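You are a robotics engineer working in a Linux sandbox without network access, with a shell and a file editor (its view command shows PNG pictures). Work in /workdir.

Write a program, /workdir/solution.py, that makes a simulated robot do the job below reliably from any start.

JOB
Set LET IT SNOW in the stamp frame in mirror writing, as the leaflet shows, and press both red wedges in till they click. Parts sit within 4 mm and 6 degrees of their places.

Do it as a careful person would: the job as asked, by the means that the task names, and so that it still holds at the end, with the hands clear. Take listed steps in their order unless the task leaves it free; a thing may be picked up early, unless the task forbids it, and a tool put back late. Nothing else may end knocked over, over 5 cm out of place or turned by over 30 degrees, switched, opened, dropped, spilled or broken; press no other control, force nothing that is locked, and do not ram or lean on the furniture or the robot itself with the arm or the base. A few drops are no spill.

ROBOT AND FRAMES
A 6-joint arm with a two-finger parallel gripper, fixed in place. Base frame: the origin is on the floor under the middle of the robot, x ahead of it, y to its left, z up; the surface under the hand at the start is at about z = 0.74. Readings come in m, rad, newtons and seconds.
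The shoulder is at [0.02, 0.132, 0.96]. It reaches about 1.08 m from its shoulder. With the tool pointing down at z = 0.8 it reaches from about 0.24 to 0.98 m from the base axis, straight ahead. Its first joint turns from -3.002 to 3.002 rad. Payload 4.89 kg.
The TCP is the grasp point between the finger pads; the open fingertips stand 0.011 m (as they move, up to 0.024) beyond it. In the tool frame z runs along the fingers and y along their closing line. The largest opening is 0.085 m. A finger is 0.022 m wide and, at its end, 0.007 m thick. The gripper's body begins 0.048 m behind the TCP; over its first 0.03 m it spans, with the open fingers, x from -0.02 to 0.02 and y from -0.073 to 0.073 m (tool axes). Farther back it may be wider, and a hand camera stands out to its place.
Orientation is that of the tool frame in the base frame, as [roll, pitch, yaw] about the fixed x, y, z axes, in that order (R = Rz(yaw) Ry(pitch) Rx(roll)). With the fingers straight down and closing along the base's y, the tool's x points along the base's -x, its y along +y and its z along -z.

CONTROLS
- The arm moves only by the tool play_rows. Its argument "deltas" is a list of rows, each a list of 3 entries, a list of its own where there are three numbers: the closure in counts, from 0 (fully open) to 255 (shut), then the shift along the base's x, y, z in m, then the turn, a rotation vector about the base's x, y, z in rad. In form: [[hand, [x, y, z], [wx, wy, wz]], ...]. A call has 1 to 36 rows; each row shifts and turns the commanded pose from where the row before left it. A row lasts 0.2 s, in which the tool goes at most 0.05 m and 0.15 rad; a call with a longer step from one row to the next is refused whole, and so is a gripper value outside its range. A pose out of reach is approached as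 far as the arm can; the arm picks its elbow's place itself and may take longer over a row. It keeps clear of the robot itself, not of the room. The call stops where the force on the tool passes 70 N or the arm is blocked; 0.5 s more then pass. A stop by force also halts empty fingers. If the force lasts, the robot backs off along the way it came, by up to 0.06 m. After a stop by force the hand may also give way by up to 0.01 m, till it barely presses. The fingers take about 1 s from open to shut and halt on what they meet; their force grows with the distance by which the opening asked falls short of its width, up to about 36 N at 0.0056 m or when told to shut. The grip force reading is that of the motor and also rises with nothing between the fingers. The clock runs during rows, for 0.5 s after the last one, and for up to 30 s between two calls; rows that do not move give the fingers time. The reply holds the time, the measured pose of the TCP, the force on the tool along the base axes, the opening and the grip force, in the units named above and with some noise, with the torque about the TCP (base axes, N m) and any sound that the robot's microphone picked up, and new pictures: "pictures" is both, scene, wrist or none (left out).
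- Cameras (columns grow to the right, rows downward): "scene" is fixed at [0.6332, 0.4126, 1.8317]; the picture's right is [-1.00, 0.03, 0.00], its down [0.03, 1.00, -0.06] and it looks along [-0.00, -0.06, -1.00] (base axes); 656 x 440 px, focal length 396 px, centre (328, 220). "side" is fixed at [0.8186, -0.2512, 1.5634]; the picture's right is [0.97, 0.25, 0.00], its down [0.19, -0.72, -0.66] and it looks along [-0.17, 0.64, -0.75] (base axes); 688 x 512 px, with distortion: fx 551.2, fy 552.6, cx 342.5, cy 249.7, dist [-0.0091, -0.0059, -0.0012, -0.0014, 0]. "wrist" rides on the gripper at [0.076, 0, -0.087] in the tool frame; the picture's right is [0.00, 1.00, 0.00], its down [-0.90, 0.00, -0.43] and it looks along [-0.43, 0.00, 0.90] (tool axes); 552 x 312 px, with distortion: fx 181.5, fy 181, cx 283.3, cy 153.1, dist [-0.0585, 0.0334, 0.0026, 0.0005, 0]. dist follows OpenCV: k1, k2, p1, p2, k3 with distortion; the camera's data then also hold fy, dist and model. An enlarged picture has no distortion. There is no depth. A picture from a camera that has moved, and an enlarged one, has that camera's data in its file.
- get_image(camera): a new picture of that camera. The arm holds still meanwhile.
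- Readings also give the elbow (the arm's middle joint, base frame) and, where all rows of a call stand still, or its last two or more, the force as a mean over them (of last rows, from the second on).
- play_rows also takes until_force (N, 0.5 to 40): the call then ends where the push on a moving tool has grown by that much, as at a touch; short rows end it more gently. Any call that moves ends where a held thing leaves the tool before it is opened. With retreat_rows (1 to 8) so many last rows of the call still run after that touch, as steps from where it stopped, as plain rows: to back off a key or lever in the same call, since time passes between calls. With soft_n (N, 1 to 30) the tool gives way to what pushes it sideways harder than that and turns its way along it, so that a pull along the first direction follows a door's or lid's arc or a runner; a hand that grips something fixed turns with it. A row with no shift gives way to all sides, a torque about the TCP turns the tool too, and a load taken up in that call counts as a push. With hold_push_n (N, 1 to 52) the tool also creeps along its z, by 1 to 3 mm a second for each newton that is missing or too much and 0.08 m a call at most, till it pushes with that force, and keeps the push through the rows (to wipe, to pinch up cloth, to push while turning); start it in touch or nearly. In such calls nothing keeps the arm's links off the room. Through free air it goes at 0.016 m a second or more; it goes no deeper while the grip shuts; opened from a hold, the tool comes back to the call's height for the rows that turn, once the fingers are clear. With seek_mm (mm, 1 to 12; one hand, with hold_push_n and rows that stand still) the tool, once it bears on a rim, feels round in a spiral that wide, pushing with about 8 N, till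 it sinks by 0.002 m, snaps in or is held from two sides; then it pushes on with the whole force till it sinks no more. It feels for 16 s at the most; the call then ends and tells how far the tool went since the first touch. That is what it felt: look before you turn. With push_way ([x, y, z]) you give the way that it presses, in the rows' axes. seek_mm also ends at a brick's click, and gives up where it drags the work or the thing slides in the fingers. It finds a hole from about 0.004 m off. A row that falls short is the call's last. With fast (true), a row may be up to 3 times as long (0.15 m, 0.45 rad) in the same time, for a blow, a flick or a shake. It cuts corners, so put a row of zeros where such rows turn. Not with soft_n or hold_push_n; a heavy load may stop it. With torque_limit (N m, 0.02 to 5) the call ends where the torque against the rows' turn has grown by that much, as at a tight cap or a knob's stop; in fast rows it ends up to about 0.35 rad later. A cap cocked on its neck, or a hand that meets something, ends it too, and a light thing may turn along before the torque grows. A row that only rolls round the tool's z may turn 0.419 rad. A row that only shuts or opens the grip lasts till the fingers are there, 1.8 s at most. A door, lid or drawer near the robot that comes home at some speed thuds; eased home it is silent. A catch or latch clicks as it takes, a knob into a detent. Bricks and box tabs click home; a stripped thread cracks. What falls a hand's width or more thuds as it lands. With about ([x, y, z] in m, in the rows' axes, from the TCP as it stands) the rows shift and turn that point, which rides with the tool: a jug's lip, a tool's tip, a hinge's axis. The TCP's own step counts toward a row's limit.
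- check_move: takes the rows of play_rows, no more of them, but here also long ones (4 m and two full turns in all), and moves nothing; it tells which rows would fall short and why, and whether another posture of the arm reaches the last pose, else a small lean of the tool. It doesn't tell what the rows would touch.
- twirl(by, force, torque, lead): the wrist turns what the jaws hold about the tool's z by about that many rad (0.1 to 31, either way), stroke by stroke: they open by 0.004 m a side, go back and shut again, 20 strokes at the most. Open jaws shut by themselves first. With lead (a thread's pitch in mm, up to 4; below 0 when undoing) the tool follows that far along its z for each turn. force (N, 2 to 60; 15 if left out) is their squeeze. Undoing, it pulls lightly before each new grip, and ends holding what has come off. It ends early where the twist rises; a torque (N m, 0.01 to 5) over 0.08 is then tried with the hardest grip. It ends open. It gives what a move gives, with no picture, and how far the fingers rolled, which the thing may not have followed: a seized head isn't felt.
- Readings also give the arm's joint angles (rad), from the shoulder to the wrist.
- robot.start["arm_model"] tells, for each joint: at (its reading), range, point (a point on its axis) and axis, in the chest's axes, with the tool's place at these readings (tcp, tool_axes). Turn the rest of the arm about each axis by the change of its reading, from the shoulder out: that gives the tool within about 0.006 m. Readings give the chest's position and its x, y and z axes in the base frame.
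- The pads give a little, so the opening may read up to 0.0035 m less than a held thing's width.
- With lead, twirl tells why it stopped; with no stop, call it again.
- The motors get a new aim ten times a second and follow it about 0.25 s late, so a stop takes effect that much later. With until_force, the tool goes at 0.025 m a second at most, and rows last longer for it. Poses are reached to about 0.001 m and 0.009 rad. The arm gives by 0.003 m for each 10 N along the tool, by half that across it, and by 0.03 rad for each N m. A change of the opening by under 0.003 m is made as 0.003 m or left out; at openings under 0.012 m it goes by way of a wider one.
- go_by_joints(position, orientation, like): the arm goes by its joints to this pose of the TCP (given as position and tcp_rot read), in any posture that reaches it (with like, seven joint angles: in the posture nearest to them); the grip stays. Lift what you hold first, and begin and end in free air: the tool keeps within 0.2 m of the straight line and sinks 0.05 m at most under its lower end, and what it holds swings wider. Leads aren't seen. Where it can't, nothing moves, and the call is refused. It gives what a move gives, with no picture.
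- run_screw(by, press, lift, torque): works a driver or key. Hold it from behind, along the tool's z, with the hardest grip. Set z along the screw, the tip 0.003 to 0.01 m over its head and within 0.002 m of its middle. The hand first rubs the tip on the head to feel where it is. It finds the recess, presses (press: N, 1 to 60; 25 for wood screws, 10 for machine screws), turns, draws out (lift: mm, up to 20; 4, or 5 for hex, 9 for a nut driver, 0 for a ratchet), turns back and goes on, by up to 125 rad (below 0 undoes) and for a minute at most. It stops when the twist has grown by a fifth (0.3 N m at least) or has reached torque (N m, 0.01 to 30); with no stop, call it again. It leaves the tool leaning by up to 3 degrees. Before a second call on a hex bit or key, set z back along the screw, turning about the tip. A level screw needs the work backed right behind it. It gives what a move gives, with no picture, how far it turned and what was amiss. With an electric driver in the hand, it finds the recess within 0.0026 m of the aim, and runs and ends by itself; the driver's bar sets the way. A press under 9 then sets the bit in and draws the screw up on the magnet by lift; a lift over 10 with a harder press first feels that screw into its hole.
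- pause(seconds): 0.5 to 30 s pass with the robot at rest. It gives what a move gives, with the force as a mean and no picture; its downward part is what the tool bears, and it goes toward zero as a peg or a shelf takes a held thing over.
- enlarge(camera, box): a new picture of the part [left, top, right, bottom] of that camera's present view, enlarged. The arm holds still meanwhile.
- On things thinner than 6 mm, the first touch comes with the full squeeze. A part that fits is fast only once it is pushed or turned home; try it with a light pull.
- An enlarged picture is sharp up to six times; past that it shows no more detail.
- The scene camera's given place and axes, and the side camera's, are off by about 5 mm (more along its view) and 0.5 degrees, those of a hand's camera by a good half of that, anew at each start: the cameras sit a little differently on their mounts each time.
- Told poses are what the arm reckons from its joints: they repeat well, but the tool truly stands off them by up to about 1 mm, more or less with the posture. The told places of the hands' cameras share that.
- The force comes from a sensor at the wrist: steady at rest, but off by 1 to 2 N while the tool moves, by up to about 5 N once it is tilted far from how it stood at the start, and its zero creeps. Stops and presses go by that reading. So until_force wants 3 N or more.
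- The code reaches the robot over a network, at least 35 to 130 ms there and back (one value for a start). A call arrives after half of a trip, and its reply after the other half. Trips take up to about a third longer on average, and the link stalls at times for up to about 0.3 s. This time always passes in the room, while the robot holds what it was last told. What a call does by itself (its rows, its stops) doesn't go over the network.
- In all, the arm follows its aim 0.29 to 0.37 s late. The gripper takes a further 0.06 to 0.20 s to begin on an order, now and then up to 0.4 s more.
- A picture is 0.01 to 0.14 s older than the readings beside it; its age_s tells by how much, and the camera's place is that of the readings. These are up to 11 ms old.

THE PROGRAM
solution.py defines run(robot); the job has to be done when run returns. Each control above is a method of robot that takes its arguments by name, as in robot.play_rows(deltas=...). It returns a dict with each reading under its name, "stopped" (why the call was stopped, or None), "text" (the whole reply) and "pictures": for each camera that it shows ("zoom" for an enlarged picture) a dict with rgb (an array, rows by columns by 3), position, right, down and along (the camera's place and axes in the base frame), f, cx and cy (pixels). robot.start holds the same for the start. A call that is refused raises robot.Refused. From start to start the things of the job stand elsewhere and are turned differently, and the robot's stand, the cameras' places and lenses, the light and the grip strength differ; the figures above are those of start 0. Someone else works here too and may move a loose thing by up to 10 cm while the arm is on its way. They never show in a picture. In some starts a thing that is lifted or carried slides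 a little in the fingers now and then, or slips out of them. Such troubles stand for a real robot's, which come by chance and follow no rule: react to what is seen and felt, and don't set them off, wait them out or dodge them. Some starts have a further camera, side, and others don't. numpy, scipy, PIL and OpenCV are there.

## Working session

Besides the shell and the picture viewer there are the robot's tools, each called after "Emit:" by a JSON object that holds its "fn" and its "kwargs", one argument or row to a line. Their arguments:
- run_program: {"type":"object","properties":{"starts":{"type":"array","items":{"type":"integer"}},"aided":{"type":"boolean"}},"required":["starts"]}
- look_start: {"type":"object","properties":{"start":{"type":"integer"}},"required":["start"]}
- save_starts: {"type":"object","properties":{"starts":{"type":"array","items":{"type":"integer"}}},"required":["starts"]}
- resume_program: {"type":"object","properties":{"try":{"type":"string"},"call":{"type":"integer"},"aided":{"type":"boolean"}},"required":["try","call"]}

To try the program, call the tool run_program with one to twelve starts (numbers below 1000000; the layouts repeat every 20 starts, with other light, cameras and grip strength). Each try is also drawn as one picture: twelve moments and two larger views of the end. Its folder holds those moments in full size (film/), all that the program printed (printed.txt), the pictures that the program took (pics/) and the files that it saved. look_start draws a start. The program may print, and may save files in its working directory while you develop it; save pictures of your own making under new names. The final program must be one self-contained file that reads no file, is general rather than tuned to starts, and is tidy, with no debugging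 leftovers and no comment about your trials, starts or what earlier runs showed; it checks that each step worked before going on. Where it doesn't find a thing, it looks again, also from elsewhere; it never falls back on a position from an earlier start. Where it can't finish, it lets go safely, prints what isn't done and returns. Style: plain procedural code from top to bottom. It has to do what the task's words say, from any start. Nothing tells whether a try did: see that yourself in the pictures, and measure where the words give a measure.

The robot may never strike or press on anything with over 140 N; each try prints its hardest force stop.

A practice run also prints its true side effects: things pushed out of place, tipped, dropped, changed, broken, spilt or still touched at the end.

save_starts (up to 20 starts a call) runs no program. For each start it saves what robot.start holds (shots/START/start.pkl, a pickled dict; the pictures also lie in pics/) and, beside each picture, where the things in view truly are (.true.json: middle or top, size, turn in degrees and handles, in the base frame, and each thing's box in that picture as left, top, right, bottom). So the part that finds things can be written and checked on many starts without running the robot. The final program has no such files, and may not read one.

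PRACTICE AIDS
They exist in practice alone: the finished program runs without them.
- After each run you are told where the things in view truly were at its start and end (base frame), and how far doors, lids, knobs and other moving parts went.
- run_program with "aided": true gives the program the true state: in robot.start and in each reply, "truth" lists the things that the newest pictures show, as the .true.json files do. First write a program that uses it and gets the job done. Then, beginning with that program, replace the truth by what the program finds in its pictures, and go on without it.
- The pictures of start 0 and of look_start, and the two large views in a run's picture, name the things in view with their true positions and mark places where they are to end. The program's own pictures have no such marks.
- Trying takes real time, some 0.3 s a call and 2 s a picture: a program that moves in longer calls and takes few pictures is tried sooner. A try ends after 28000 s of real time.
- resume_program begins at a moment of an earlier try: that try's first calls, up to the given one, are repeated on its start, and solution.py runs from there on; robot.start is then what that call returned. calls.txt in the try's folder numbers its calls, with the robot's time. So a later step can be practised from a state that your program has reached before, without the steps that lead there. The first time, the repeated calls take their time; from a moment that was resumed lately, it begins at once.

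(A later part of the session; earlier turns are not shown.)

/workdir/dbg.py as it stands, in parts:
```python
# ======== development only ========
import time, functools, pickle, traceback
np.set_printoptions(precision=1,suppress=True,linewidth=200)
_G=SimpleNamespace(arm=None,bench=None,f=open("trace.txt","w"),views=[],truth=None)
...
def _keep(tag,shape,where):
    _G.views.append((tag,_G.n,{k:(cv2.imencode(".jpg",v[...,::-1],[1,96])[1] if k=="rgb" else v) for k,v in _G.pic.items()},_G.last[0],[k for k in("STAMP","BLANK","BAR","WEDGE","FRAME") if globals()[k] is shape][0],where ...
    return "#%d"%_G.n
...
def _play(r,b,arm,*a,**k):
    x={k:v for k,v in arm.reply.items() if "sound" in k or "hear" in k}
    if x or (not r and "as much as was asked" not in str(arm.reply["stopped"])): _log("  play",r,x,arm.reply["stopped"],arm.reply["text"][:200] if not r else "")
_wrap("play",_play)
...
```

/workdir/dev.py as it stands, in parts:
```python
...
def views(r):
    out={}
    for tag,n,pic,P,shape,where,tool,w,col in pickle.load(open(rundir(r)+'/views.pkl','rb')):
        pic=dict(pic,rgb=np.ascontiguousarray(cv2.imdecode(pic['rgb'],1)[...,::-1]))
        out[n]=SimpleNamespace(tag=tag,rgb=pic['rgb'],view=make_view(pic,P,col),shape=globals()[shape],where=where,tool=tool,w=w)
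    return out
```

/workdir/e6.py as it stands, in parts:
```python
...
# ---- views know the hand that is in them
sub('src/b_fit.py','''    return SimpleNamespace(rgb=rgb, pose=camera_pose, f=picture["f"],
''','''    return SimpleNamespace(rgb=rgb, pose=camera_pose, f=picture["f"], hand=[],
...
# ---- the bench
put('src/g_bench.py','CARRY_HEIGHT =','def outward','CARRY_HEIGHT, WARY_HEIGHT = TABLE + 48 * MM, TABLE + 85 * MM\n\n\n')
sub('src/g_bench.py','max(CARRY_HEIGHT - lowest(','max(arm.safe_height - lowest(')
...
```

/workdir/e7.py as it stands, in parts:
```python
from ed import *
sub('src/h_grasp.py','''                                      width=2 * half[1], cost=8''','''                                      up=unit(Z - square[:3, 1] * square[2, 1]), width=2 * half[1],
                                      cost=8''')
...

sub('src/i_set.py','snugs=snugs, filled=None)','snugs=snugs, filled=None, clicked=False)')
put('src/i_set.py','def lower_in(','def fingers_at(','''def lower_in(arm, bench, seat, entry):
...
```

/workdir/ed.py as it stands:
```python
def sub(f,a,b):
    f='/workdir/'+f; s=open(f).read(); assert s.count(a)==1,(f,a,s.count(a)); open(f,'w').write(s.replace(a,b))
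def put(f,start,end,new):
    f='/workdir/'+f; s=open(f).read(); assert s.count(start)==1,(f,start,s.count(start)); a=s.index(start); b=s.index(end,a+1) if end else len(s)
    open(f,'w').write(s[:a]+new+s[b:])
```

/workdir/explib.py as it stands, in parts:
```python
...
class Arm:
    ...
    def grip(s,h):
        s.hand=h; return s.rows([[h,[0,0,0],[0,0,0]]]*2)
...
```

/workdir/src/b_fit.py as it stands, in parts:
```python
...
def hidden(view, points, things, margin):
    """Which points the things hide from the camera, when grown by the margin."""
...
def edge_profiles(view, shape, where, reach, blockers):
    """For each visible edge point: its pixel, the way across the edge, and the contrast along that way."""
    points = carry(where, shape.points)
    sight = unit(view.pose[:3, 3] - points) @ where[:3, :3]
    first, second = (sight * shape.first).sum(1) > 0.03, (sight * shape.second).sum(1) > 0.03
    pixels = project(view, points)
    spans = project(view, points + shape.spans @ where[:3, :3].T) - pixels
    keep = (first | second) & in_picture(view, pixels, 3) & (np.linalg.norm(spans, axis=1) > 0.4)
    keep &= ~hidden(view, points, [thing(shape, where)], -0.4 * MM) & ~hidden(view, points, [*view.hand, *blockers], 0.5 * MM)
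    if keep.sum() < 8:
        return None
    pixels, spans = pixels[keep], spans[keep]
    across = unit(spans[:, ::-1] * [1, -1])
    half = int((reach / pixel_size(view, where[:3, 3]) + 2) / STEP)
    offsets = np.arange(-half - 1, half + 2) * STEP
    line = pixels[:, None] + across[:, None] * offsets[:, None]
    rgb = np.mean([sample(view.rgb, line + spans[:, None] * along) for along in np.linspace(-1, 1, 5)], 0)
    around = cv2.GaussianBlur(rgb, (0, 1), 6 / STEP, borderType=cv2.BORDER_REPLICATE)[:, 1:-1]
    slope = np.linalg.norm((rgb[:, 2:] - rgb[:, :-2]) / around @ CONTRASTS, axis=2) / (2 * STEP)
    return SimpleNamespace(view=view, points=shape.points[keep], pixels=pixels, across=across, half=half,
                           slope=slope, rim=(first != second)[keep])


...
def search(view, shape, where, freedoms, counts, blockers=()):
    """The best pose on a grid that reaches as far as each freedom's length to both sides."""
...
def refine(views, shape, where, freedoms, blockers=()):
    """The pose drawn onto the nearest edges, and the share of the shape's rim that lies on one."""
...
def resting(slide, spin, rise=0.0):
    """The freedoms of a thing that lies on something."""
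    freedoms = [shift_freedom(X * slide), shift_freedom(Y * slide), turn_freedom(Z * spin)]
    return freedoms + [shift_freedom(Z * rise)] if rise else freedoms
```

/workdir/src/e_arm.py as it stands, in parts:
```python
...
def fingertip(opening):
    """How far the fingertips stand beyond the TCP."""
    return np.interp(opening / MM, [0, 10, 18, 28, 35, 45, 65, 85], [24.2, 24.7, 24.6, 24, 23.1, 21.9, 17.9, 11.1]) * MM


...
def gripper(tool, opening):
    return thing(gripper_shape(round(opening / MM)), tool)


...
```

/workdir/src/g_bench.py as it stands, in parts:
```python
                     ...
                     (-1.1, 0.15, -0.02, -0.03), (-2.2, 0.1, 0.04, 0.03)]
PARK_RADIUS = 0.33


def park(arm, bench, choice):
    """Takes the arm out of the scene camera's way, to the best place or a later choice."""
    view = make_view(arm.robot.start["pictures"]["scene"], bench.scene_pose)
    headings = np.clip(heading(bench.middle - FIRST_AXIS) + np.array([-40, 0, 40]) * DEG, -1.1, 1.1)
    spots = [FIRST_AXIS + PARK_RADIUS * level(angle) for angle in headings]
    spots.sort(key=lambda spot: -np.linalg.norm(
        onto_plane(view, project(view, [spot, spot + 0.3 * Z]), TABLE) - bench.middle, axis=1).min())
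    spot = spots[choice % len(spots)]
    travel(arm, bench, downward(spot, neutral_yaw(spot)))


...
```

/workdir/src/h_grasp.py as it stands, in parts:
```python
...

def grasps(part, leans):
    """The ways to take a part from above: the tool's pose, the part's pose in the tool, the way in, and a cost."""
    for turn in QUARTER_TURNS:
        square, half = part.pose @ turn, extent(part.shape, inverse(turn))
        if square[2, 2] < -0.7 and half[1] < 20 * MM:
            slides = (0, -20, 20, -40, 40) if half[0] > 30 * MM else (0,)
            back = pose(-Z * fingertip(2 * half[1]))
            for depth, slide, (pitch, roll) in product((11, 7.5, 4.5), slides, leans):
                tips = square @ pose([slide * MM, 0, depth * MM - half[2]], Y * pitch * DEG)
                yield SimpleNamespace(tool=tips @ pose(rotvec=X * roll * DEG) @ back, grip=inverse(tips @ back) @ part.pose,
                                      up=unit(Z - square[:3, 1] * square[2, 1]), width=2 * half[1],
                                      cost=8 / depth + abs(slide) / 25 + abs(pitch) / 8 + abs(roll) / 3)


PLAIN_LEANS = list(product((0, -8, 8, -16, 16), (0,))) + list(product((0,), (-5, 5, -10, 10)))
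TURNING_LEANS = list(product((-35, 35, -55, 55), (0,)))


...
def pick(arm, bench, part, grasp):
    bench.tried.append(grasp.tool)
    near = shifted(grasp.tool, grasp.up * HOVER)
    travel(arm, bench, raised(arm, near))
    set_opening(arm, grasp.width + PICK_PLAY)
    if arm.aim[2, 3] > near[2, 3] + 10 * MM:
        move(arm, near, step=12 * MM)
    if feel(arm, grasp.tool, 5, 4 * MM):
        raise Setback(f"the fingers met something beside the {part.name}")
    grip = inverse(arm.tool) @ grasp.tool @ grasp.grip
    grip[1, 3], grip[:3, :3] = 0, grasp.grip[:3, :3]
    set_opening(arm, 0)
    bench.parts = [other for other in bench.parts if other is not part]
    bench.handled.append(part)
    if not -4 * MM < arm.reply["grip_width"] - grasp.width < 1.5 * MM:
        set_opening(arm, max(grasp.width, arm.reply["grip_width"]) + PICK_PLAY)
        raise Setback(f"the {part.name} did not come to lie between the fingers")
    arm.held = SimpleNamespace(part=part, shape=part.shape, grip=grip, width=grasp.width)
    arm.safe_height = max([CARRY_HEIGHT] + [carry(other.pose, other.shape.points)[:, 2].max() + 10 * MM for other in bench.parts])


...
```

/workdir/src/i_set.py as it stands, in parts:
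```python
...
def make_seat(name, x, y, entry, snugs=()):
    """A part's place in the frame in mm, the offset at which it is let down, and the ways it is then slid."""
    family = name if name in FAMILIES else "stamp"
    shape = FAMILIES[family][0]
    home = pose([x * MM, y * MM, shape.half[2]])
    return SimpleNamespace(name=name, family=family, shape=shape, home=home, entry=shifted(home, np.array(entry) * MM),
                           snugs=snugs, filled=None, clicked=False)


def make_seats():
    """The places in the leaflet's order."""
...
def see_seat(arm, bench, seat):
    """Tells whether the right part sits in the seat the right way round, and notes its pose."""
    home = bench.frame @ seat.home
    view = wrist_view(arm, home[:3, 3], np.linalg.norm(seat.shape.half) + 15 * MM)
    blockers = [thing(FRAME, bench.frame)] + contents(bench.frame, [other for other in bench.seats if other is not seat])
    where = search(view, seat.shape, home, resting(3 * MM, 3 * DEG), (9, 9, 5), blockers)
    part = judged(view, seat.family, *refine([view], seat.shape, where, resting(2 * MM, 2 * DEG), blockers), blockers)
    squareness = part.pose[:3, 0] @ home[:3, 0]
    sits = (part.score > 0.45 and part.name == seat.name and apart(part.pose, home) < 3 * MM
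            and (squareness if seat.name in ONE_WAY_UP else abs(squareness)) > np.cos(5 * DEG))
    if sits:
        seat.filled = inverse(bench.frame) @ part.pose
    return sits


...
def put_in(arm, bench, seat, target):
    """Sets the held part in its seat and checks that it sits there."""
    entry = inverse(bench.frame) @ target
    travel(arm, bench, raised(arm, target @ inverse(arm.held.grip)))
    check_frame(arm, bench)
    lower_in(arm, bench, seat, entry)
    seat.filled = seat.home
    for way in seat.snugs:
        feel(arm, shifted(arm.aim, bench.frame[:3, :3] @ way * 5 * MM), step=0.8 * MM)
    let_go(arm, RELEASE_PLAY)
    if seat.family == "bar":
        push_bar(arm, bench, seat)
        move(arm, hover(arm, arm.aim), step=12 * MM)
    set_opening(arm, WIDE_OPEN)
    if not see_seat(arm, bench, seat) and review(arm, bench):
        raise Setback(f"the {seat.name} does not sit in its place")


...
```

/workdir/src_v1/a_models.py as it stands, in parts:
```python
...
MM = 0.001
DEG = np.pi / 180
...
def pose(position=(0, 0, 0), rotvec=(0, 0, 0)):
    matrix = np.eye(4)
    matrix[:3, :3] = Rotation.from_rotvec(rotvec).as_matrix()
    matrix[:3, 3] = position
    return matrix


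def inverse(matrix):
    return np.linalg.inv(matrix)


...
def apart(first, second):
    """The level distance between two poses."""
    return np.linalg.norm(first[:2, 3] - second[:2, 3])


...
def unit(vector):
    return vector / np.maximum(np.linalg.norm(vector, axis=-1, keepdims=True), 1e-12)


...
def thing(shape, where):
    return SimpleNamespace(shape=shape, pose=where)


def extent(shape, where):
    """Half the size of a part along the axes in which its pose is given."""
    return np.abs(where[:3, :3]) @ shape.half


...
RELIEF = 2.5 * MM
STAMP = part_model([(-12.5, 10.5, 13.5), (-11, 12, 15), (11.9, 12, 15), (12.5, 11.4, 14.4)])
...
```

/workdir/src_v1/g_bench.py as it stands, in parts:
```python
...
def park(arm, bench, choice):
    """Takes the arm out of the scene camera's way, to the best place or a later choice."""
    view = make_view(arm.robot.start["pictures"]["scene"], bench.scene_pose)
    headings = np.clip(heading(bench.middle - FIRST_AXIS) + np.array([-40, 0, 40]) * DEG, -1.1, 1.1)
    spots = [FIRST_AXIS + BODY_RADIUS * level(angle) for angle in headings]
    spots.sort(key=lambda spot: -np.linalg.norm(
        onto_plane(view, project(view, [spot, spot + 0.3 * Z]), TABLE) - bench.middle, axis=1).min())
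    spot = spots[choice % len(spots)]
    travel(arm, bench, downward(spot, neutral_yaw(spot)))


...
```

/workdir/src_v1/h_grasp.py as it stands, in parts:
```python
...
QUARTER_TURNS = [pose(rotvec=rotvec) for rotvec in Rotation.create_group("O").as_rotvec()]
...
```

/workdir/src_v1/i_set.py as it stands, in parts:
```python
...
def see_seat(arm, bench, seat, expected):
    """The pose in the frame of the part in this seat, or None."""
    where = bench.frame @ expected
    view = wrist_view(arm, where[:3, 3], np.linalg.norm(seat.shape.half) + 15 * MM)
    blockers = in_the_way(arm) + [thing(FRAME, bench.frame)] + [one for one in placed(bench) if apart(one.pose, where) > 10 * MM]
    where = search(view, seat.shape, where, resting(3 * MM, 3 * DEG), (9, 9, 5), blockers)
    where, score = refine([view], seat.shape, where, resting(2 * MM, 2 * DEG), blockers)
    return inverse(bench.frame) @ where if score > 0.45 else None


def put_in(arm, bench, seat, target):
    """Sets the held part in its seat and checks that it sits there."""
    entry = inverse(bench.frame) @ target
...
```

```bash
cd /workdir && cat > e8.py <<'EOF'
from ed import *
sub('src/g_bench.py','PARK_RADIUS = 0.33\n','')
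sub('src/g_bench.py','PARK_RADIUS * level','BODY_RADIUS * level')
sub('src/b_fit.py','''    keep &= ~hidden(view, points, [thing(shape, where)], -0.4 * MM) & ~hidden(view, points, [*view.hand, *blockers], 0.5 * MM)
''','''    for things, margin in ([thing(shape, where)], -0.4 * MM), (blockers, -0.8 * MM), (view.hand, 0.5 * MM):
        keep &= ~hidden(view, points, things, margin)
''')
put('src/h_grasp.py','def grasps(','PLAIN_LEANS =','''def grasps(part, leans):
    """The ways to take a part from above: the tool's pose, the part's pose in the tool, the way in, and a cost."""
    for turn in QUARTER_TURNS:
        square, half = part.pose @ turn, extent(part.shape, inverse(turn))
        if square[2, 2] < -0.7 and half[1] < 20 * MM:
            slides = (0, -20, 20, -40, 40) if half[0] > 30 * MM else (0,)
            relief = RELIEF * round(turn[2, 1]) * (part.shape is STAMP)
            width = 2 * half[1] + abs(relief)
            back = pose(-Z * fingertip(width))
            for depth, slide, (pitch, roll) in product((11, 7.5, 4.5), slides, leans):
                tips = square @ pose([slide * MM, relief / 2, depth * MM - half[2]], Y * pitch * DEG)
                yield SimpleNamespace(tool=tips @ pose(rotvec=X * roll * DEG) @ back, grip=inverse(tips @ back) @ part.pose,
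                                      up=unit(Z - square[:3, 1] * square[2, 1]), width=width,
                                      cost=8 / depth + abs(slide) / 25 + abs(pitch) / 8 + abs(roll) / 3 + abs(relief) / MM)


''')
sub('src/h_grasp.py','grip[1, 3], grip[:3, :3] = 0, grasp.grip[:3, :3]','grip[1, 3], grip[:3, :3] = grasp.grip[1, 3], grasp.grip[:3, :3]')
sub('dbg.py','''_G.arm.reply["grip_width"],_G.arm.table_colour))''','''_G.arm.reply["grip_width"],_G.arm.table_colour,getattr(_G.bench,"frame",None),[s.filled for s in _G.bench.seats]))''')
sub('dbg.py','''arm.reply["text"][:200] if not r else ""''','''arm.reply["position"] if not r else ""''')
sub('dbg.py','import time, functools','import warnings; warnings.simplefilter("ignore",UserWarning)\nimport time, functools')
sub('dev.py','where,tool,w,col in','where,tool,w,col,*more in')
sub('dev.py','tool=tool,w=w)','tool=tool,w=w,more=more); out[n].view.hand=[gripper(tool,w)]')
EOF
python3 e8.py && cat > t12.py <<'EOF'
exec(open('/workdir/dev.py').read())
import sys,re
# replay seat checks of the last reviews
for r in sys.argv[1:]:
    V=views(r); frame=None; out=[]
    seats=make_seats(); top=0
    for n,v in V.items():
        if v.tag=='frame': frame=v.where
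        if v.tag!='seat': continue
        k=int(np.argmin([apart(frame@s.home,v.where) for s in seats])); top=max(top,k); seat=seats[k]
        for s in seats[:top+1]: s.filled=s.home
        arm=SimpleNamespace(); bench=SimpleNamespace(frame=frame,seats=seats)
        wrist_view=lambda *a:v.view
        _j=judged
        def judged(*a):
            global P; P=_j(*a); return P
        ok=see_seat(arm,bench,seat); judged=_j
        out.append((seat.name+('2' if k==13 else ''),P.score,apart(P.pose,frame@seat.home)/MM,ok,n))
    for nm in ('bar','bar2','blank','wedge'): print(r,nm,np.round(np.sort([o[1] for o in out if o[0]==nm])[:12],2),'%.1f'%max([o[2] for o in out if o[0]==nm],default=0))
    print('  stamps',[(o[0],round(o[1],2),o[4]) for o in sorted(out,key=lambda o:o[1]) if o[0] not in('bar','bar2','blank','wedge')][:5],'%.1f'%max(o[2] for o in out))
EOF
python3 t12.py 023_start44 023_start57 023_start58 023_start40 023_start41
```

```text
023_start44 bar [0.43 0.54 0.55 0.62 0.65 0.72 0.75 0.82 0.84 0.87 0.95 0.98] 3.1
023_start44 bar2 [0.63 0.82 0.86] 1.0
023_start44 blank [0.72 0.75 0.82 0.87 0.9  0.91 0.93] 0.7
023_start44 wedge [0.88 0.88 0.88 0.89 0.89 0.91] 1.2
  stamps [('L', 0.69, 358), ('N', 0.7, 286), ('E', 0.7, 117), ('snowflake', 0.77, 365), ('E', 0.78, 178)] 3.1
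023_start57 bar [0.67 0.69 0.72 0.8  0.8  0.83 0.88 0.9 ] 3.1
023_start57 bar2 [0.72 0.74 0.87] 1.0
023_start57 blank [0.83 0.84 0.88 0.89 0.93] 1.2
023_start57 wedge [0.71 0.77 0.77 0.8  0.87 0.95] 1.4
  stamps [('E', 0.66, 142), ('E', 0.7, 178), ('T', 0.73, 179), ('S', 0.78, 244), ('snowflake', 0.8, 304)] 3.1
023_start58 bar [0.27 0.27 0.47 0.5  0.5  0.54 0.57 0.57 0.57 0.6  0.6  0.8 ] 3.6
023_start58 bar2 [0.61 0.74 0.75] 0.9
023_start58 blank [0.6  0.77 0.82 0.82 0.85 0.86 0.87] 0.9
023_start58 wedge [0.72 0.76 0.76 0.78 0.79 0.91] 0.8
  stamps [('O', 0.36, 371), ('O', 0.37, 328), ('O', 0.65, 380), ('N', 0.71, 379), ('L', 0.71, 127)] 3.6
023_start40 bar [0.5  0.52 0.59 0.69 0.71 0.72 0.9 ] 2.7
023_start40 bar2 [0.81 0.93 0.97] 1.9
023_start40 blank [0.81 0.83 0.84 0.88] 1.1
023_start40 wedge [0.79 0.85 0.88 0.88 0.89 0.9 ] 1.2
  stamps [('N', 0.68, 392), ('O', 0.73, 380), ('T', 0.82, 375), ('I', 0.83, 310), ('N', 0.83, 330)] 2.8
023_start41 bar [0.69 0.72 0.86 0.91 0.93 0.94] 2.5
023_start41 bar2 [] 0.0
023_start41 blank [0.9  0.92 0.95 0.96] 0.4
023_start41 wedge [] 0.0
  stamps [('O', 0.78, 276), ('E', 0.82, 151), ('E', 0.83, 206), ('snowflake', 0.84, 157), ('I', 0.85, 154)] 2.5
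```

```bash
cd /workdir && cat > e9.py <<'EOF'
from ed import *
sub('src/b_fit.py','''    for things, margin in ([thing(shape, where)], -0.4 * MM), (blockers, -0.8 * MM), (view.hand, 0.5 * MM):
        keep &= ~hidden(view, points, things, margin)
''','''    keep &= ~hidden(view, points, [thing(shape, where)], -0.4 * MM) & ~hidden(view, points, [*view.hand, *blockers], 0.5 * MM)
''')
sub('src/i_set.py','''    part = judged(view, seat.family, *refine([view], seat.shape, where, resting(2 * MM, 2 * DEG), blockers), blockers)
''','''    where, score = refine([view], seat.shape, where, resting(2 * MM, 2 * DEG), blockers)
    if seat.family == "bar" and score < 0.5 and seat.confirmed:
        # Hemmed in by the rows, a bar shows no edges of its own and is known by its colour.
        where, score = bench.frame @ seat.filled, 0.7
    part = judged(view, seat.family, where, score, blockers)
''')
sub('src/i_set.py','        seat.filled = inverse(bench.frame) @ part.pose\n','        seat.filled, seat.confirmed = inverse(bench.frame) @ part.pose, True\n')
sub('src/i_set.py','filled=None, clicked=False)','filled=None, confirmed=False, clicked=False)')
sub('src/i_set.py','    seat.filled = seat.home\n','    seat.filled, seat.confirmed = seat.home, False\n')
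EOF
python3 e9.py && python3 t12.py 023_start44 023_start57 023_start58 023_start40 023_start41
```

```text
023_start44 bar [0.6  0.61 0.62 0.63 0.66 0.66 0.7  0.7  0.7  0.7  0.77 0.86] 1.6
023_start44 bar2 [0.82 0.96 0.96] 0.8
023_start44 blank [0.84 0.94 0.94 0.98 0.99 0.99 0.99] 0.6
023_start44 wedge [0.86 0.88 0.89 0.91 0.91 0.91] 1.2
  stamps [('O', 0.42, 368), ('N', 0.68, 286), ('E', 0.69, 117), ('S', 0.72, 285), ('snowflake', 0.84, 284)] 3.5
023_start57 bar [0.59 0.6  0.68 0.69 0.7  0.7  0.79 0.88] 1.2
023_start57 bar2 [0.8  0.83 0.83] 0.3
023_start57 blank [0.93 0.97 0.99 0.99 0.99] 1.2
023_start57 wedge [0.72 0.77 0.8  0.83 0.88 0.95] 1.4
  stamps [('E', 0.58, 334), ('W', 0.66, 344), ('E', 0.68, 142), ('N', 0.73, 342), ('O', 0.75, 343)] 4.1
023_start58 bar [0.44 0.49 0.53 0.54 0.57 0.58 0.59 0.6  0.6  0.63 0.75 0.79] 1.3
023_start58 bar2 [0.73 0.78 0.79] 1.0
023_start58 blank [0.69 0.97 0.99 0.99 0.99 0.99 0.99] 0.8
023_start58 wedge [0.73 0.75 0.78 0.8  0.82 0.91] 0.9
  stamps [('N', 0.33, 327), ('N', 0.42, 339), ('N', 0.48, 370), ('O', 0.51, 371), ('O', 0.52, 328)] 4.0
023_start40 bar [0.5  0.5  0.57 0.6  0.61 0.7  0.7 ] 1.2
023_start40 bar2 [0.83 0.92 0.98] 1.8
023_start40 blank [0.87 0.94 0.99 1.  ] 1.2
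023_start40 wedge [0.82 0.86 0.88 0.89 0.91 0.92] 1.2
  stamps [('O', 0.28, 380), ('O', 0.36, 389), ('W', 0.47, 338), ('N', 0.48, 379), ('O', 0.48, 393)] 4.6
023_start41 bar [0.57 0.62 0.68 0.83 0.91 0.91] 0.8
023_start41 bar2 [] 0.0
023_start41 blank [0.94 0.99 0.99 1.  ] 0.4
023_start41 wedge [] 0.0
  stamps [('N', 0.65, 275), ('S', 0.84, 65), ('W', 0.85, 277), ('I', 0.85, 209), ('I', 0.87, 154)] 2.9
```

```bash
cd /workdir && cat > e9.py <<'EOF'
from ed import *
sub('src/i_set.py','''    where = search(view, seat.shape, home, resting(3 * MM, 3 * DEG), (9, 9, 5), blockers)
    where, score = refine([view], seat.shape, where, resting(2 * MM, 2 * DEG), blockers)
''','''    where, score = refine([view], seat.shape, bench.frame @ seat.filled, resting(1 * MM, 2 * DEG), blockers)
''')
EOF
python3 e9.py && sed -i 's/for s in seats\[:top+1\]: s.filled=s.home/for s in seats[:top+1]: s.filled=s.home if s.filled is None else s.filled/' t12.py && python3 t12.py 023_start44 023_start57 023_start58 023_start40 023_start41
```

```text
023_start44 bar [0.6  0.61 0.61 0.66 0.7  0.7  0.7  0.7  0.7  0.7  0.77 0.84] 0.3
023_start44 bar2 [0.69 0.95 0.96] 0.7
023_start44 blank [0.84 0.86 0.94 0.95 0.99 0.99 0.99] 0.6
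023_start44 wedge [0.69 0.74 0.74 0.86 0.91 0.91] 0.9
  stamps [('E', 0.68, 117), ('N', 0.69, 286), ('S', 0.72, 285), ('T', 0.78, 360), ('snowflake', 0.84, 284)] 0.9
023_start57 bar [0.59 0.61 0.68 0.7  0.7  0.7  0.8  0.86] 0.1
023_start57 bar2 [0.82 0.83 0.83] 0.2
023_start57 blank [0.93 0.93 0.96 0.97 0.99] 1.2
023_start57 wedge [0.48 0.53 0.63 0.76 0.8  0.85] 0.7
  stamps [('W', 0.4, 344), ('W', 0.4, 303), ('W', 0.43, 256), ('E', 0.67, 142), ('N', 0.71, 342)] 1.4
023_start58 bar [0.44 0.48 0.52 0.52 0.56 0.57 0.57 0.62 0.63 0.66 0.74 0.79] 1.4
023_start58 bar2 [0.74 0.77 0.79] 0.4
023_start58 blank [0.7  0.89 0.9  0.93 0.94 0.96 0.99] 0.7
023_start58 wedge [0.76 0.76 0.79 0.81 0.87 0.9 ] 0.8
  stamps [('L', 0.8, 105), ('L', 0.81, 74), ('I', 0.82, 131), ('E', 0.83, 128), ('snowflake', 0.85, 284)] 1.4
023_start40 bar [0.49 0.54 0.58 0.59 0.7  0.74 0.87] 0.9
023_start40 bar2 [0.55 0.95 0.97] 1.0
023_start40 blank [0.85 0.94 1.   1.  ] 1.2
023_start40 wedge [0.82 0.87 0.88 0.88 0.91 0.96] 1.2
  stamps [('O', 0.82, 380), ('L', 0.91, 44), ('L', 0.91, 244), ('W', 0.91, 338), ('L', 0.91, 204)] 1.2
023_start41 bar [0.58 0.62 0.68 0.85 0.93 0.95] 0.5
023_start41 bar2 [] 0.0
023_start41 blank [0.94 0.99 0.99 0.99] 0.4
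023_start41 wedge [] 0.0
  stamps [('I', 0.82, 209), ('S', 0.84, 65), ('N', 0.89, 217), ('O', 0.91, 221), ('snowflake', 0.91, 273)] 1.4
```

```bash
cd /workdir && wc -l src/*.py && cat src/a_models.py src/b_fit.py
```

```text
  200 src/a_models.py
  171 src/b_fit.py
  204 src/c_find.py
   74 src/d_stray.py
  142 src/e_arm.py
   48 src/f_look.py
  242 src/g_bench.py
  201 src/h_grasp.py
  134 src/i_set.py
   82 src/z_run.py
 1498 total
"""Sets LET IT SNOW in the stamp frame in mirror writing and presses both wedges home.

Poses are 4 x 4 matrices in the base frame, in metres.  The origin of a part is the middle of its
body; the origin of the frame is the middle of its floor, with the red marks on the -y side.
"""
from functools import cache
from itertools import product
from types import SimpleNamespace

import cv2
import numpy as np
from scipy.optimize import least_squares
from scipy.spatial.transform import Rotation

MM = 0.001
DEG = np.pi / 180
X, Y, Z = np.eye(3)


# ---------------------------------------------------------------- geometry

def pose(position=(0, 0, 0), rotvec=(0, 0, 0)):
    matrix = np.eye(4)
    matrix[:3, :3] = Rotation.from_rotvec(rotvec).as_matrix()
    matrix[:3, 3] = position
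    return matrix


def inverse(matrix):
    return np.linalg.inv(matrix)


def carry(matrix, points):
    return np.asarray(points) @ matrix[:3, :3].T + matrix[:3, 3]


def shifted(matrix, shift):
    return pose(shift) @ matrix


def turned(matrix, rotvec, pivot=None):
    """The pose turned about the base's axes, round its own origin or round a pivot."""
    pivot = matrix[:3, 3] if pivot is None else pivot
    return pose(pivot, rotvec) @ pose(-pivot) @ matrix


def rotvec_between(start, end):
    return Rotation.from_matrix(end[:3, :3] @ start[:3, :3].T).as_rotvec()


def apart(first, second):
    """The level distance between two poses."""
    return np.linalg.norm(first[:2, 3] - second[:2, 3])


def heading(vector):
    return np.arctan2(vector[1], vector[0])


def level(angle):
    return np.array([np.cos(angle), np.sin(angle), 0.0])


def wrap(angle):
    return (angle + np.pi) % (2 * np.pi) - np.pi


def unit(vector):
    return vector / np.maximum(np.linalg.norm(vector, axis=-1, keepdims=True), 1e-12)


def solid(rings, middle=(0, 0, 0)):
    """A convex body through level rectangles, each given as (z, half x, half y) in mm."""
    signs = np.array([[1, 1], [-1, 1], [-1, -1], [1, -1]])
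    corners = np.array([[[*(sign * ring[1:]), ring[0]] for sign in signs] for ring in np.array(rings, float)])
    corners = (corners + middle) * MM
    bands = [[unit(np.cross(low[(k + 1) % 4] - low[k], high[k] - low[k])) for k in range(4)]
             for low, high in zip(corners, corners[1:])]
    faces = [[-Z] * 4] + bands + [[Z] * 4]
    edges = [(ring[k], ring[(k + 1) % 4], faces[i][k], faces[i + 1][k])
             for i, ring in enumerate(corners) for k in range(4)]
    edges += [(corners[i][k], corners[i + 1][k], band[k - 1], band[k])
              for i, band in enumerate(bands) for k in range(4)]
    normals = np.array([-Z, Z] + [normal for band in bands for normal in band])
    corners = corners.reshape(-1, 3)
    return SimpleNamespace(corners=corners, edges=edges, normals=normals, offsets=(corners @ normals.T).max(0))


def box(x, y, z):
    """A box over three (low, high) ranges in mm."""
    half = np.ptp(x) / 2, np.ptp(y) / 2
    return solid([(z[0], *half), (z[1], *half)], (np.mean(x), np.mean(y), 0))


def outline(half_x, half_y, z, middle=(0, 0)):
    """The four edges of a level rectangle in mm that is seen from above."""
    return [(a, b, Z, Z) for a, b, _, _ in solid([(z, half_x, half_y), (z + 1, half_x, half_y)], (*middle, 0)).edges[:4]]


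def model(solids, edges, spacing):
    """Points spread along the edges, with the solids that may hide them."""
    rows = []
    for a, b, first, second in edges:
        length = np.linalg.norm(b - a)
        count = int(round(length / spacing))
        rows += [(a + (b - a) * (k + 0.5) / count, (b - a) / count * 0.35, first, second) for k in range(count)]
    points, spans, first, second = np.array(rows).transpose(1, 0, 2)
    return SimpleNamespace(solids=solids, points=points, spans=spans, first=first, second=second)


def solids_model(solids, spacing):
    return model(solids, [edge for body in solids for edge in body.edges], spacing)


def part_model(rings, spacing=4 * MM):
    shape = solids_model([solid(rings)], spacing)
    shape.half = shape.solids[0].corners.max(0)
    return shape


def thing(shape, where):
    return SimpleNamespace(shape=shape, pose=where)


def extent(shape, where):
    """Half the size of a part along the axes in which its pose is given."""
    return np.abs(where[:3, :3]) @ shape.half


def lowest(things):
    return min(carry(one.pose, one.shape.points)[:, 2].min() for one in things)


def gap(things, others):
    """About how far the things are from the others; below zero where they overlap."""
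    least = 1.0
    for pair in product(things, others):
        for one, other in (pair, pair[::-1]):
            points = carry(inverse(other.pose) @ one.pose, one.shape.points)
            least = min([least] + [(points @ body.normals.T - body.offsets).max(1).min() for body in other.shape.solids])
    return least


# ---------------------------------------------------------------- the things of the job

TABLE = 0.74
WORK_RADIUS = 0.55
FLOOR = 6 * MM
WALL = 12 * MM
INSIDE_X, INSIDE_Y = 73.2 * MM, 57 * MM
POCKET_X = 36 * MM
TRAY_FLOOR, TRAY_RIM = 4.8 * MM, 12 * MM
RELIEF = 2.5 * MM

STAMP = part_model([(-12.5, 10.5, 13.5), (-11, 12, 15), (11.9, 12, 15), (12.5, 11.4, 14.4)])
BLANK = part_model([(-12, 10.5, 13.5), (-10.5, 12, 15), (11.4, 12, 15), (12, 11.4, 14.4)])
BAR = part_model([(-7.5, 71.2, 7.7), (-6.2, 72.5, 9), (7.5, 72.5, 9)], 6 * MM)
WEDGE = part_model([(-12, 15.5, 5.4), (-4, 18, 8), (11, 18, 8), (12, 17, 7)], 3 * MM)

WALLS = [box((-85, 85), (57, 69), (0, 12)), box((-85, 85), (-69, -57), (0, 12)),
         box((-85, -73.2), (-69, 69), (0, 12)), box((73.2, 85), (-69, 69), (0, 12))]
RIBS = [box((x - 2.5, x + 2.5), (-57, -51), (0, 12)) for x in (-57, -15, 15, 57)]
FRAME = model(WALLS + RIBS, outline(85, 69, 11.7) + outline(73.2, 57, 11.7) + outline(73.2, 57, 0) + outline(85, 69, 0)
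              + outline(12, 3, 12.2, (-36, -63)) + outline(12, 3, 12.2, (36, -63)), 6 * MM)

# Colours relative to the table's, as logarithms of red / green, green / blue and brightness, with their spreads.
WOOD = (0.14, 0.18, 0.1), (0.05, 0.06, 0.4)
BARE = (0, 0, 0), (0.04, 0.04, 0.4)
GREY = (0.03, -0.02, 0.0), (0.035, 0.04, 0.3)
BROWN = (0.31, 0.24, -0.6), (0.08, 0.08, 0.4)
RED = (1.0, 0.07, -0.5), (0.35, 0.15, 0.7)
BLACK = (0.02, -0.03, -0.7), (0.06, 0.06, 0.2)
TIMBER = (0.24, 0.34, -0.1), (0.06, 0.06, 0.5)
PAPER_SPREAD = (0.012, 0.016, 0.07)


def snowflake():
    arms = [level((90 + 60 * k) * DEG) for k in range(6)]
    twigs = [[5.6 * arm, 5.6 * arm + 3.3 * level(heading(arm) + side * 45 * DEG)] for arm in arms for side in (1, -1)]
    return [np.array(line)[:, :2] for line in [[0 * arm, 8.7 * arm] for arm in arms] + twigs]


HALF_S = np.array([(0, 0), (3.5, 1.2), (5.6, 4.5), (3.5, 7.8), (0, 9), (-4.5, 7)])

# The mirrored signs on the stamps: the width of the stroke and its lines, in mm.
SIGNS = {
    "L": (4, [[(5, 9), (5, -9), (-5.5, -9)]]),
    "E": (4, [[(-5, 9), (5, 9), (5, -9), (-5, -9)], [(5, 0), (-3, 0)]]),
    "T": (4, [[(-6, 9), (6, 9)], [(0, 9), (0, -9)]]),
    "I": (4, [[(0, 9), (0, -9)]]),
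    "S": (4, [HALF_S, -HALF_S]),
    "N": (4, [[(-6, 9), (-6, -9), (6, 9), (6, -9)]]),
    "O": (4, [[level(angle)[:2] * (6.5, 9) for angle in np.linspace(0, 2 * np.pi, 25)]]),
    "W": (3.2, [[(-8.2, 9.5), (-4.3, -8.5), (0, 3.7), (4.3, -8.5), (8.2, 9.5)]]),
    "snowflake": (1.8, snowflake()),
}
ONE_WAY_UP = ("L", "E", "T", "W")

# The rows as seen from above with the red marks nearest, from left to right.
ROWS = [["T", "I", "blank", "T", "E", "L"], ["snowflake", "W", "O", "N", "S", "snowflake"]]


# ---------------------------------------------------------------- pictures

def make_view(picture, camera_pose, table_colour=1.0):
    """A picture without distortion, with its camera's pose and with colours relative to the table's."""
    rgb = (cv2.GaussianBlur(picture["rgb"].astype(np.float32), (0, 0), 0.7) + 10) / table_colour
    return SimpleNamespace(rgb=rgb, pose=camera_pose, f=picture["f"], hand=[],
                           centre=np.array([picture["cx"], picture["cy"]]), size=np.array(rgb.shape[1::-1]))


def told_pose(picture):
    matrix = pose(picture["position"])
    axes = np.column_stack([picture["right"], picture["down"], picture["along"]])
    matrix[:3, :3] = Rotation.from_matrix(axes).as_matrix()
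    return matrix


def project(view, points):
    local = (np.asarray(points) - view.pose[:3, 3]) @ view.pose[:3, :3]
    return view.centre + view.f * local[..., :2] / np.maximum(local[..., 2:], 0.01)


def onto_plane(view, pixels, height):
    flat = (np.asarray(pixels, float) - view.centre) / view.f
    rays = np.concatenate([flat, np.ones_like(flat[..., :1])], -1) @ view.pose[:3, :3].T
    return view.pose[:3, 3] + rays * (height - view.pose[2, 3]) / np.minimum(rays[..., 2:], -0.2)


def in_picture(view, pixels, border=0):
    return ((pixels >= border) & (pixels < view.size - border)).all(-1)


def sample(image, pixels):
    """The image's values at a two-dimensional grid of pixels."""
    return cv2.remap(image, (pixels - 0.5).astype(np.float32), None, cv2.INTER_LINEAR, borderMode=cv2.BORDER_REPLICATE)


def rectified(view, plane, half, cell):
    """What the view shows of a plane round its origin; rows follow the plane's y and columns its x."""
    x, y = ((np.arange(count) - (count - 1) / 2) * cell for count in np.rint(2 * np.asarray(half) / cell).astype(int))
    return sample(view.rgb, project(view, carry(plane, np.dstack([*np.meshgrid(x, y), np.zeros((len(y), len(x)))]))))


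def pixel_size(view, point):
    return max((point - view.pose[:3, 3]) @ view.pose[:3, 2], 0.01) / view.f


def hidden(view, points, things, margin):
    """Which points the things hide from the camera, when grown by the margin."""
    result = np.zeros(len(points), bool)
    for one in things:
        local = carry(inverse(one.pose), np.vstack([view.pose[:3, 3], points]))
        for body in one.shape.solids:
            room = body.offsets + margin - local[1:] @ body.normals.T
            rate = (local[0] - local[1:]) @ body.normals.T
            rate[np.abs(rate) < 1e-9] = 1e-9
            enter = np.where(rate < 0, room / rate, 0).max(1)
            leave = np.where(rate > 0, room / rate, 1).min(1)
            result |= np.maximum(enter, 0) < np.minimum(leave, 1)
    return result


# ---------------------------------------------------------------- fitting a shape to the edges in a picture

CONTRASTS = np.float32([[1 / 3, 1 / 3, 1 / 3], [1.5, -1.5, 0], [0, 1.5, -1.5]]).T
STEP = 0.5


def edge_profiles(view, shape, where, reach, blockers):
    """For each visible edge point: its pixel, the way across the edge, and the contrast along that way."""
    points = carry(where, shape.points)
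    sight = unit(view.pose[:3, 3] - points) @ where[:3, :3]
    first, second = (sight * shape.first).sum(1) > 0.03, (sight * shape.second).sum(1) > 0.03
    pixels = project(view, points)
    spans = project(view, points + shape.spans @ where[:3, :3].T) - pixels
    keep = (first | second) & in_picture(view, pixels, 3) & (np.linalg.norm(spans, axis=1) > 0.4)
    keep &= ~hidden(view, points, [thing(shape, where)], -0.4 * MM) & ~hidden(view, points, [*view.hand, *blockers], 0.5 * MM)
    if keep.sum() < 8:
        return None
    pixels, spans = pixels[keep], spans[keep]
    across = unit(spans[:, ::-1] * [1, -1])
    half = int((reach / pixel_size(view, where[:3, 3]) + 2) / STEP)
    offsets = np.arange(-half - 1, half + 2) * STEP
    line = pixels[:, None] + across[:, None] * offsets[:, None]
    rgb = np.mean([sample(view.rgb, line + spans[:, None] * along) for along in np.linspace(-1, 1, 5)], 0)
    around = cv2.GaussianBlur(rgb, (0, 1), 6 / STEP, borderType=cv2.BORDER_REPLICATE)[:, 1:-1]
    slope = np.linalg.norm((rgb[:, 2:] - rgb[:, :-2]) / around @ CONTRASTS, axis=2) / (2 * STEP)
    return SimpleNamespace(view=view, points=shape.points[keep], pixels=pixels, across=across, half=half,
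                           slope=slope, rim=(first != second)[keep])


def edge_offsets(edges, spread):
    """The offset in pixels of the likeliest edge at each point, and how clear it is (0 to 1)."""
    slope = edges.slope
    peaks = (slope[:, 1:-1] >= slope[:, :-2]) & (slope[:, 1:-1] > slope[:, 2:])
    offsets = np.arange(1 - edges.half, edges.half) * STEP
    clear = slope[:, 1:-1] ** 2 / (slope[:, 1:-1] ** 2 + 0.02 ** 2)
    best = (peaks * clear * slope[:, 1:-1] ** 0.3 * np.exp(-0.5 * (offsets / spread) ** 2)).argmax(1)
    rows = np.arange(len(slope))
    before, at, after = slope[rows, best], slope[rows, best + 1], slope[rows, best + 2]
    fine = np.clip(0.5 * (before - after) / np.minimum(before - 2 * at + after, -1e-9), -0.5, 0.5)
    return offsets[best] + fine * STEP, (clear * peaks)[rows, best]


def displaced(where, twist):
    return shifted(turned(where, twist[3:]), twist[:3])


def edge_rates(edges, where, freedoms):
    """How many pixels each edge point moves across its edge for each freedom."""
    moved = [project(edges.view, carry(displaced(where, 0.01 * twist), edges.points)) for twist in freedoms]
    return np.stack([((pixels - edges.pixels) * edges.across).sum(1) * 100 for pixels in moved], 1)


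def shift_freedom(vector):
    return np.r_[vector, 0, 0, 0]


def turn_freedom(rotvec):
    return np.r_[0, 0, 0, rotvec]


def search(view, shape, where, freedoms, counts, blockers=()):
    """The best pose on a grid that reaches as far as each freedom's length to both sides."""
    freedoms = np.array(freedoms)
    radius = np.linalg.norm(shape.points, axis=1).max()
    reach = np.linalg.norm(np.linalg.norm(freedoms * [1, 1, 1, radius, radius, radius], axis=1))
    edges = edge_profiles(view, shape, where, 1.3 * reach, blockers)
    if edges is None:
        return where
    rates = edge_rates(edges, where, freedoms) / STEP
    blur = max(1.0, 0.7 * max(np.abs(rates[:, k]).mean() / (counts[k] // 2) for k in range(len(counts))))
    contrast = (edges.slope / (edges.slope + 0.05)).astype(np.float32)
    contrast = cv2.GaussianBlur(contrast, (0, 1), blur) - cv2.GaussianBlur(contrast, (0, 1), 4 * blur + 6)
    grid = np.array(list(product(*[np.linspace(-1, 1, count) for count in counts])), np.float32)
    index = np.clip(np.rint(grid @ rates.T.astype(np.float32)).astype(int) + edges.half, 0, 2 * edges.half)
    scores = contrast[np.arange(len(rates)), index].sum(1)
    return displaced(where, grid[scores.argmax()] @ freedoms)


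def refine(views, shape, where, freedoms, blockers=()):
    """The pose drawn onto the nearest edges, and the share of the shape's rim that lies on one."""
    freedoms = np.array(freedoms)
    for tolerance in np.array([1.0, 0.7, 0.5, 0.35, 0.35]) * MM:
        rates, misses, weights, rim = [], [], [], []
        for view in views:
            edges = edge_profiles(view, shape, where, 3 * tolerance, blockers)
            if edges is not None:
                size = pixel_size(view, where[:3, 3])
                spread = max(tolerance / size, 1.0)
                offsets, clear = edge_offsets(edges, spread)
                rates.append(edge_rates(edges, where, freedoms) / spread)
                misses.append(offsets / spread)
                weights.append(clear / (1 + (offsets / spread) ** 4))
                rim.append(edges.rim | ~edges.rim.any())
        if not rates:
            return where, 0.0
        rates, misses, weights, rim = (np.concatenate(part) for part in (rates, misses, weights, rim))
        normal = rates.T @ (rates * weights[:, None]) + 0.5 * np.eye(len(freedoms))
        where = displaced(where, np.linalg.solve(normal, rates.T @ (weights * misses)) @ freedoms)
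    return where, float(weights[rim].mean())


FREE = [shift_freedom(axis * 2 * MM) for axis in (X, Y, Z)] + [turn_freedom(axis * 3 * DEG) for axis in (X, Y, Z)]


def resting(slide, spin, rise=0.0):
    """The freedoms of a thing that lies on something."""
    freedoms = [shift_freedom(X * slide), shift_freedom(Y * slide), turn_freedom(Z * spin)]
    return freedoms + [shift_freedom(Z * rise)] if rise else freedoms
```

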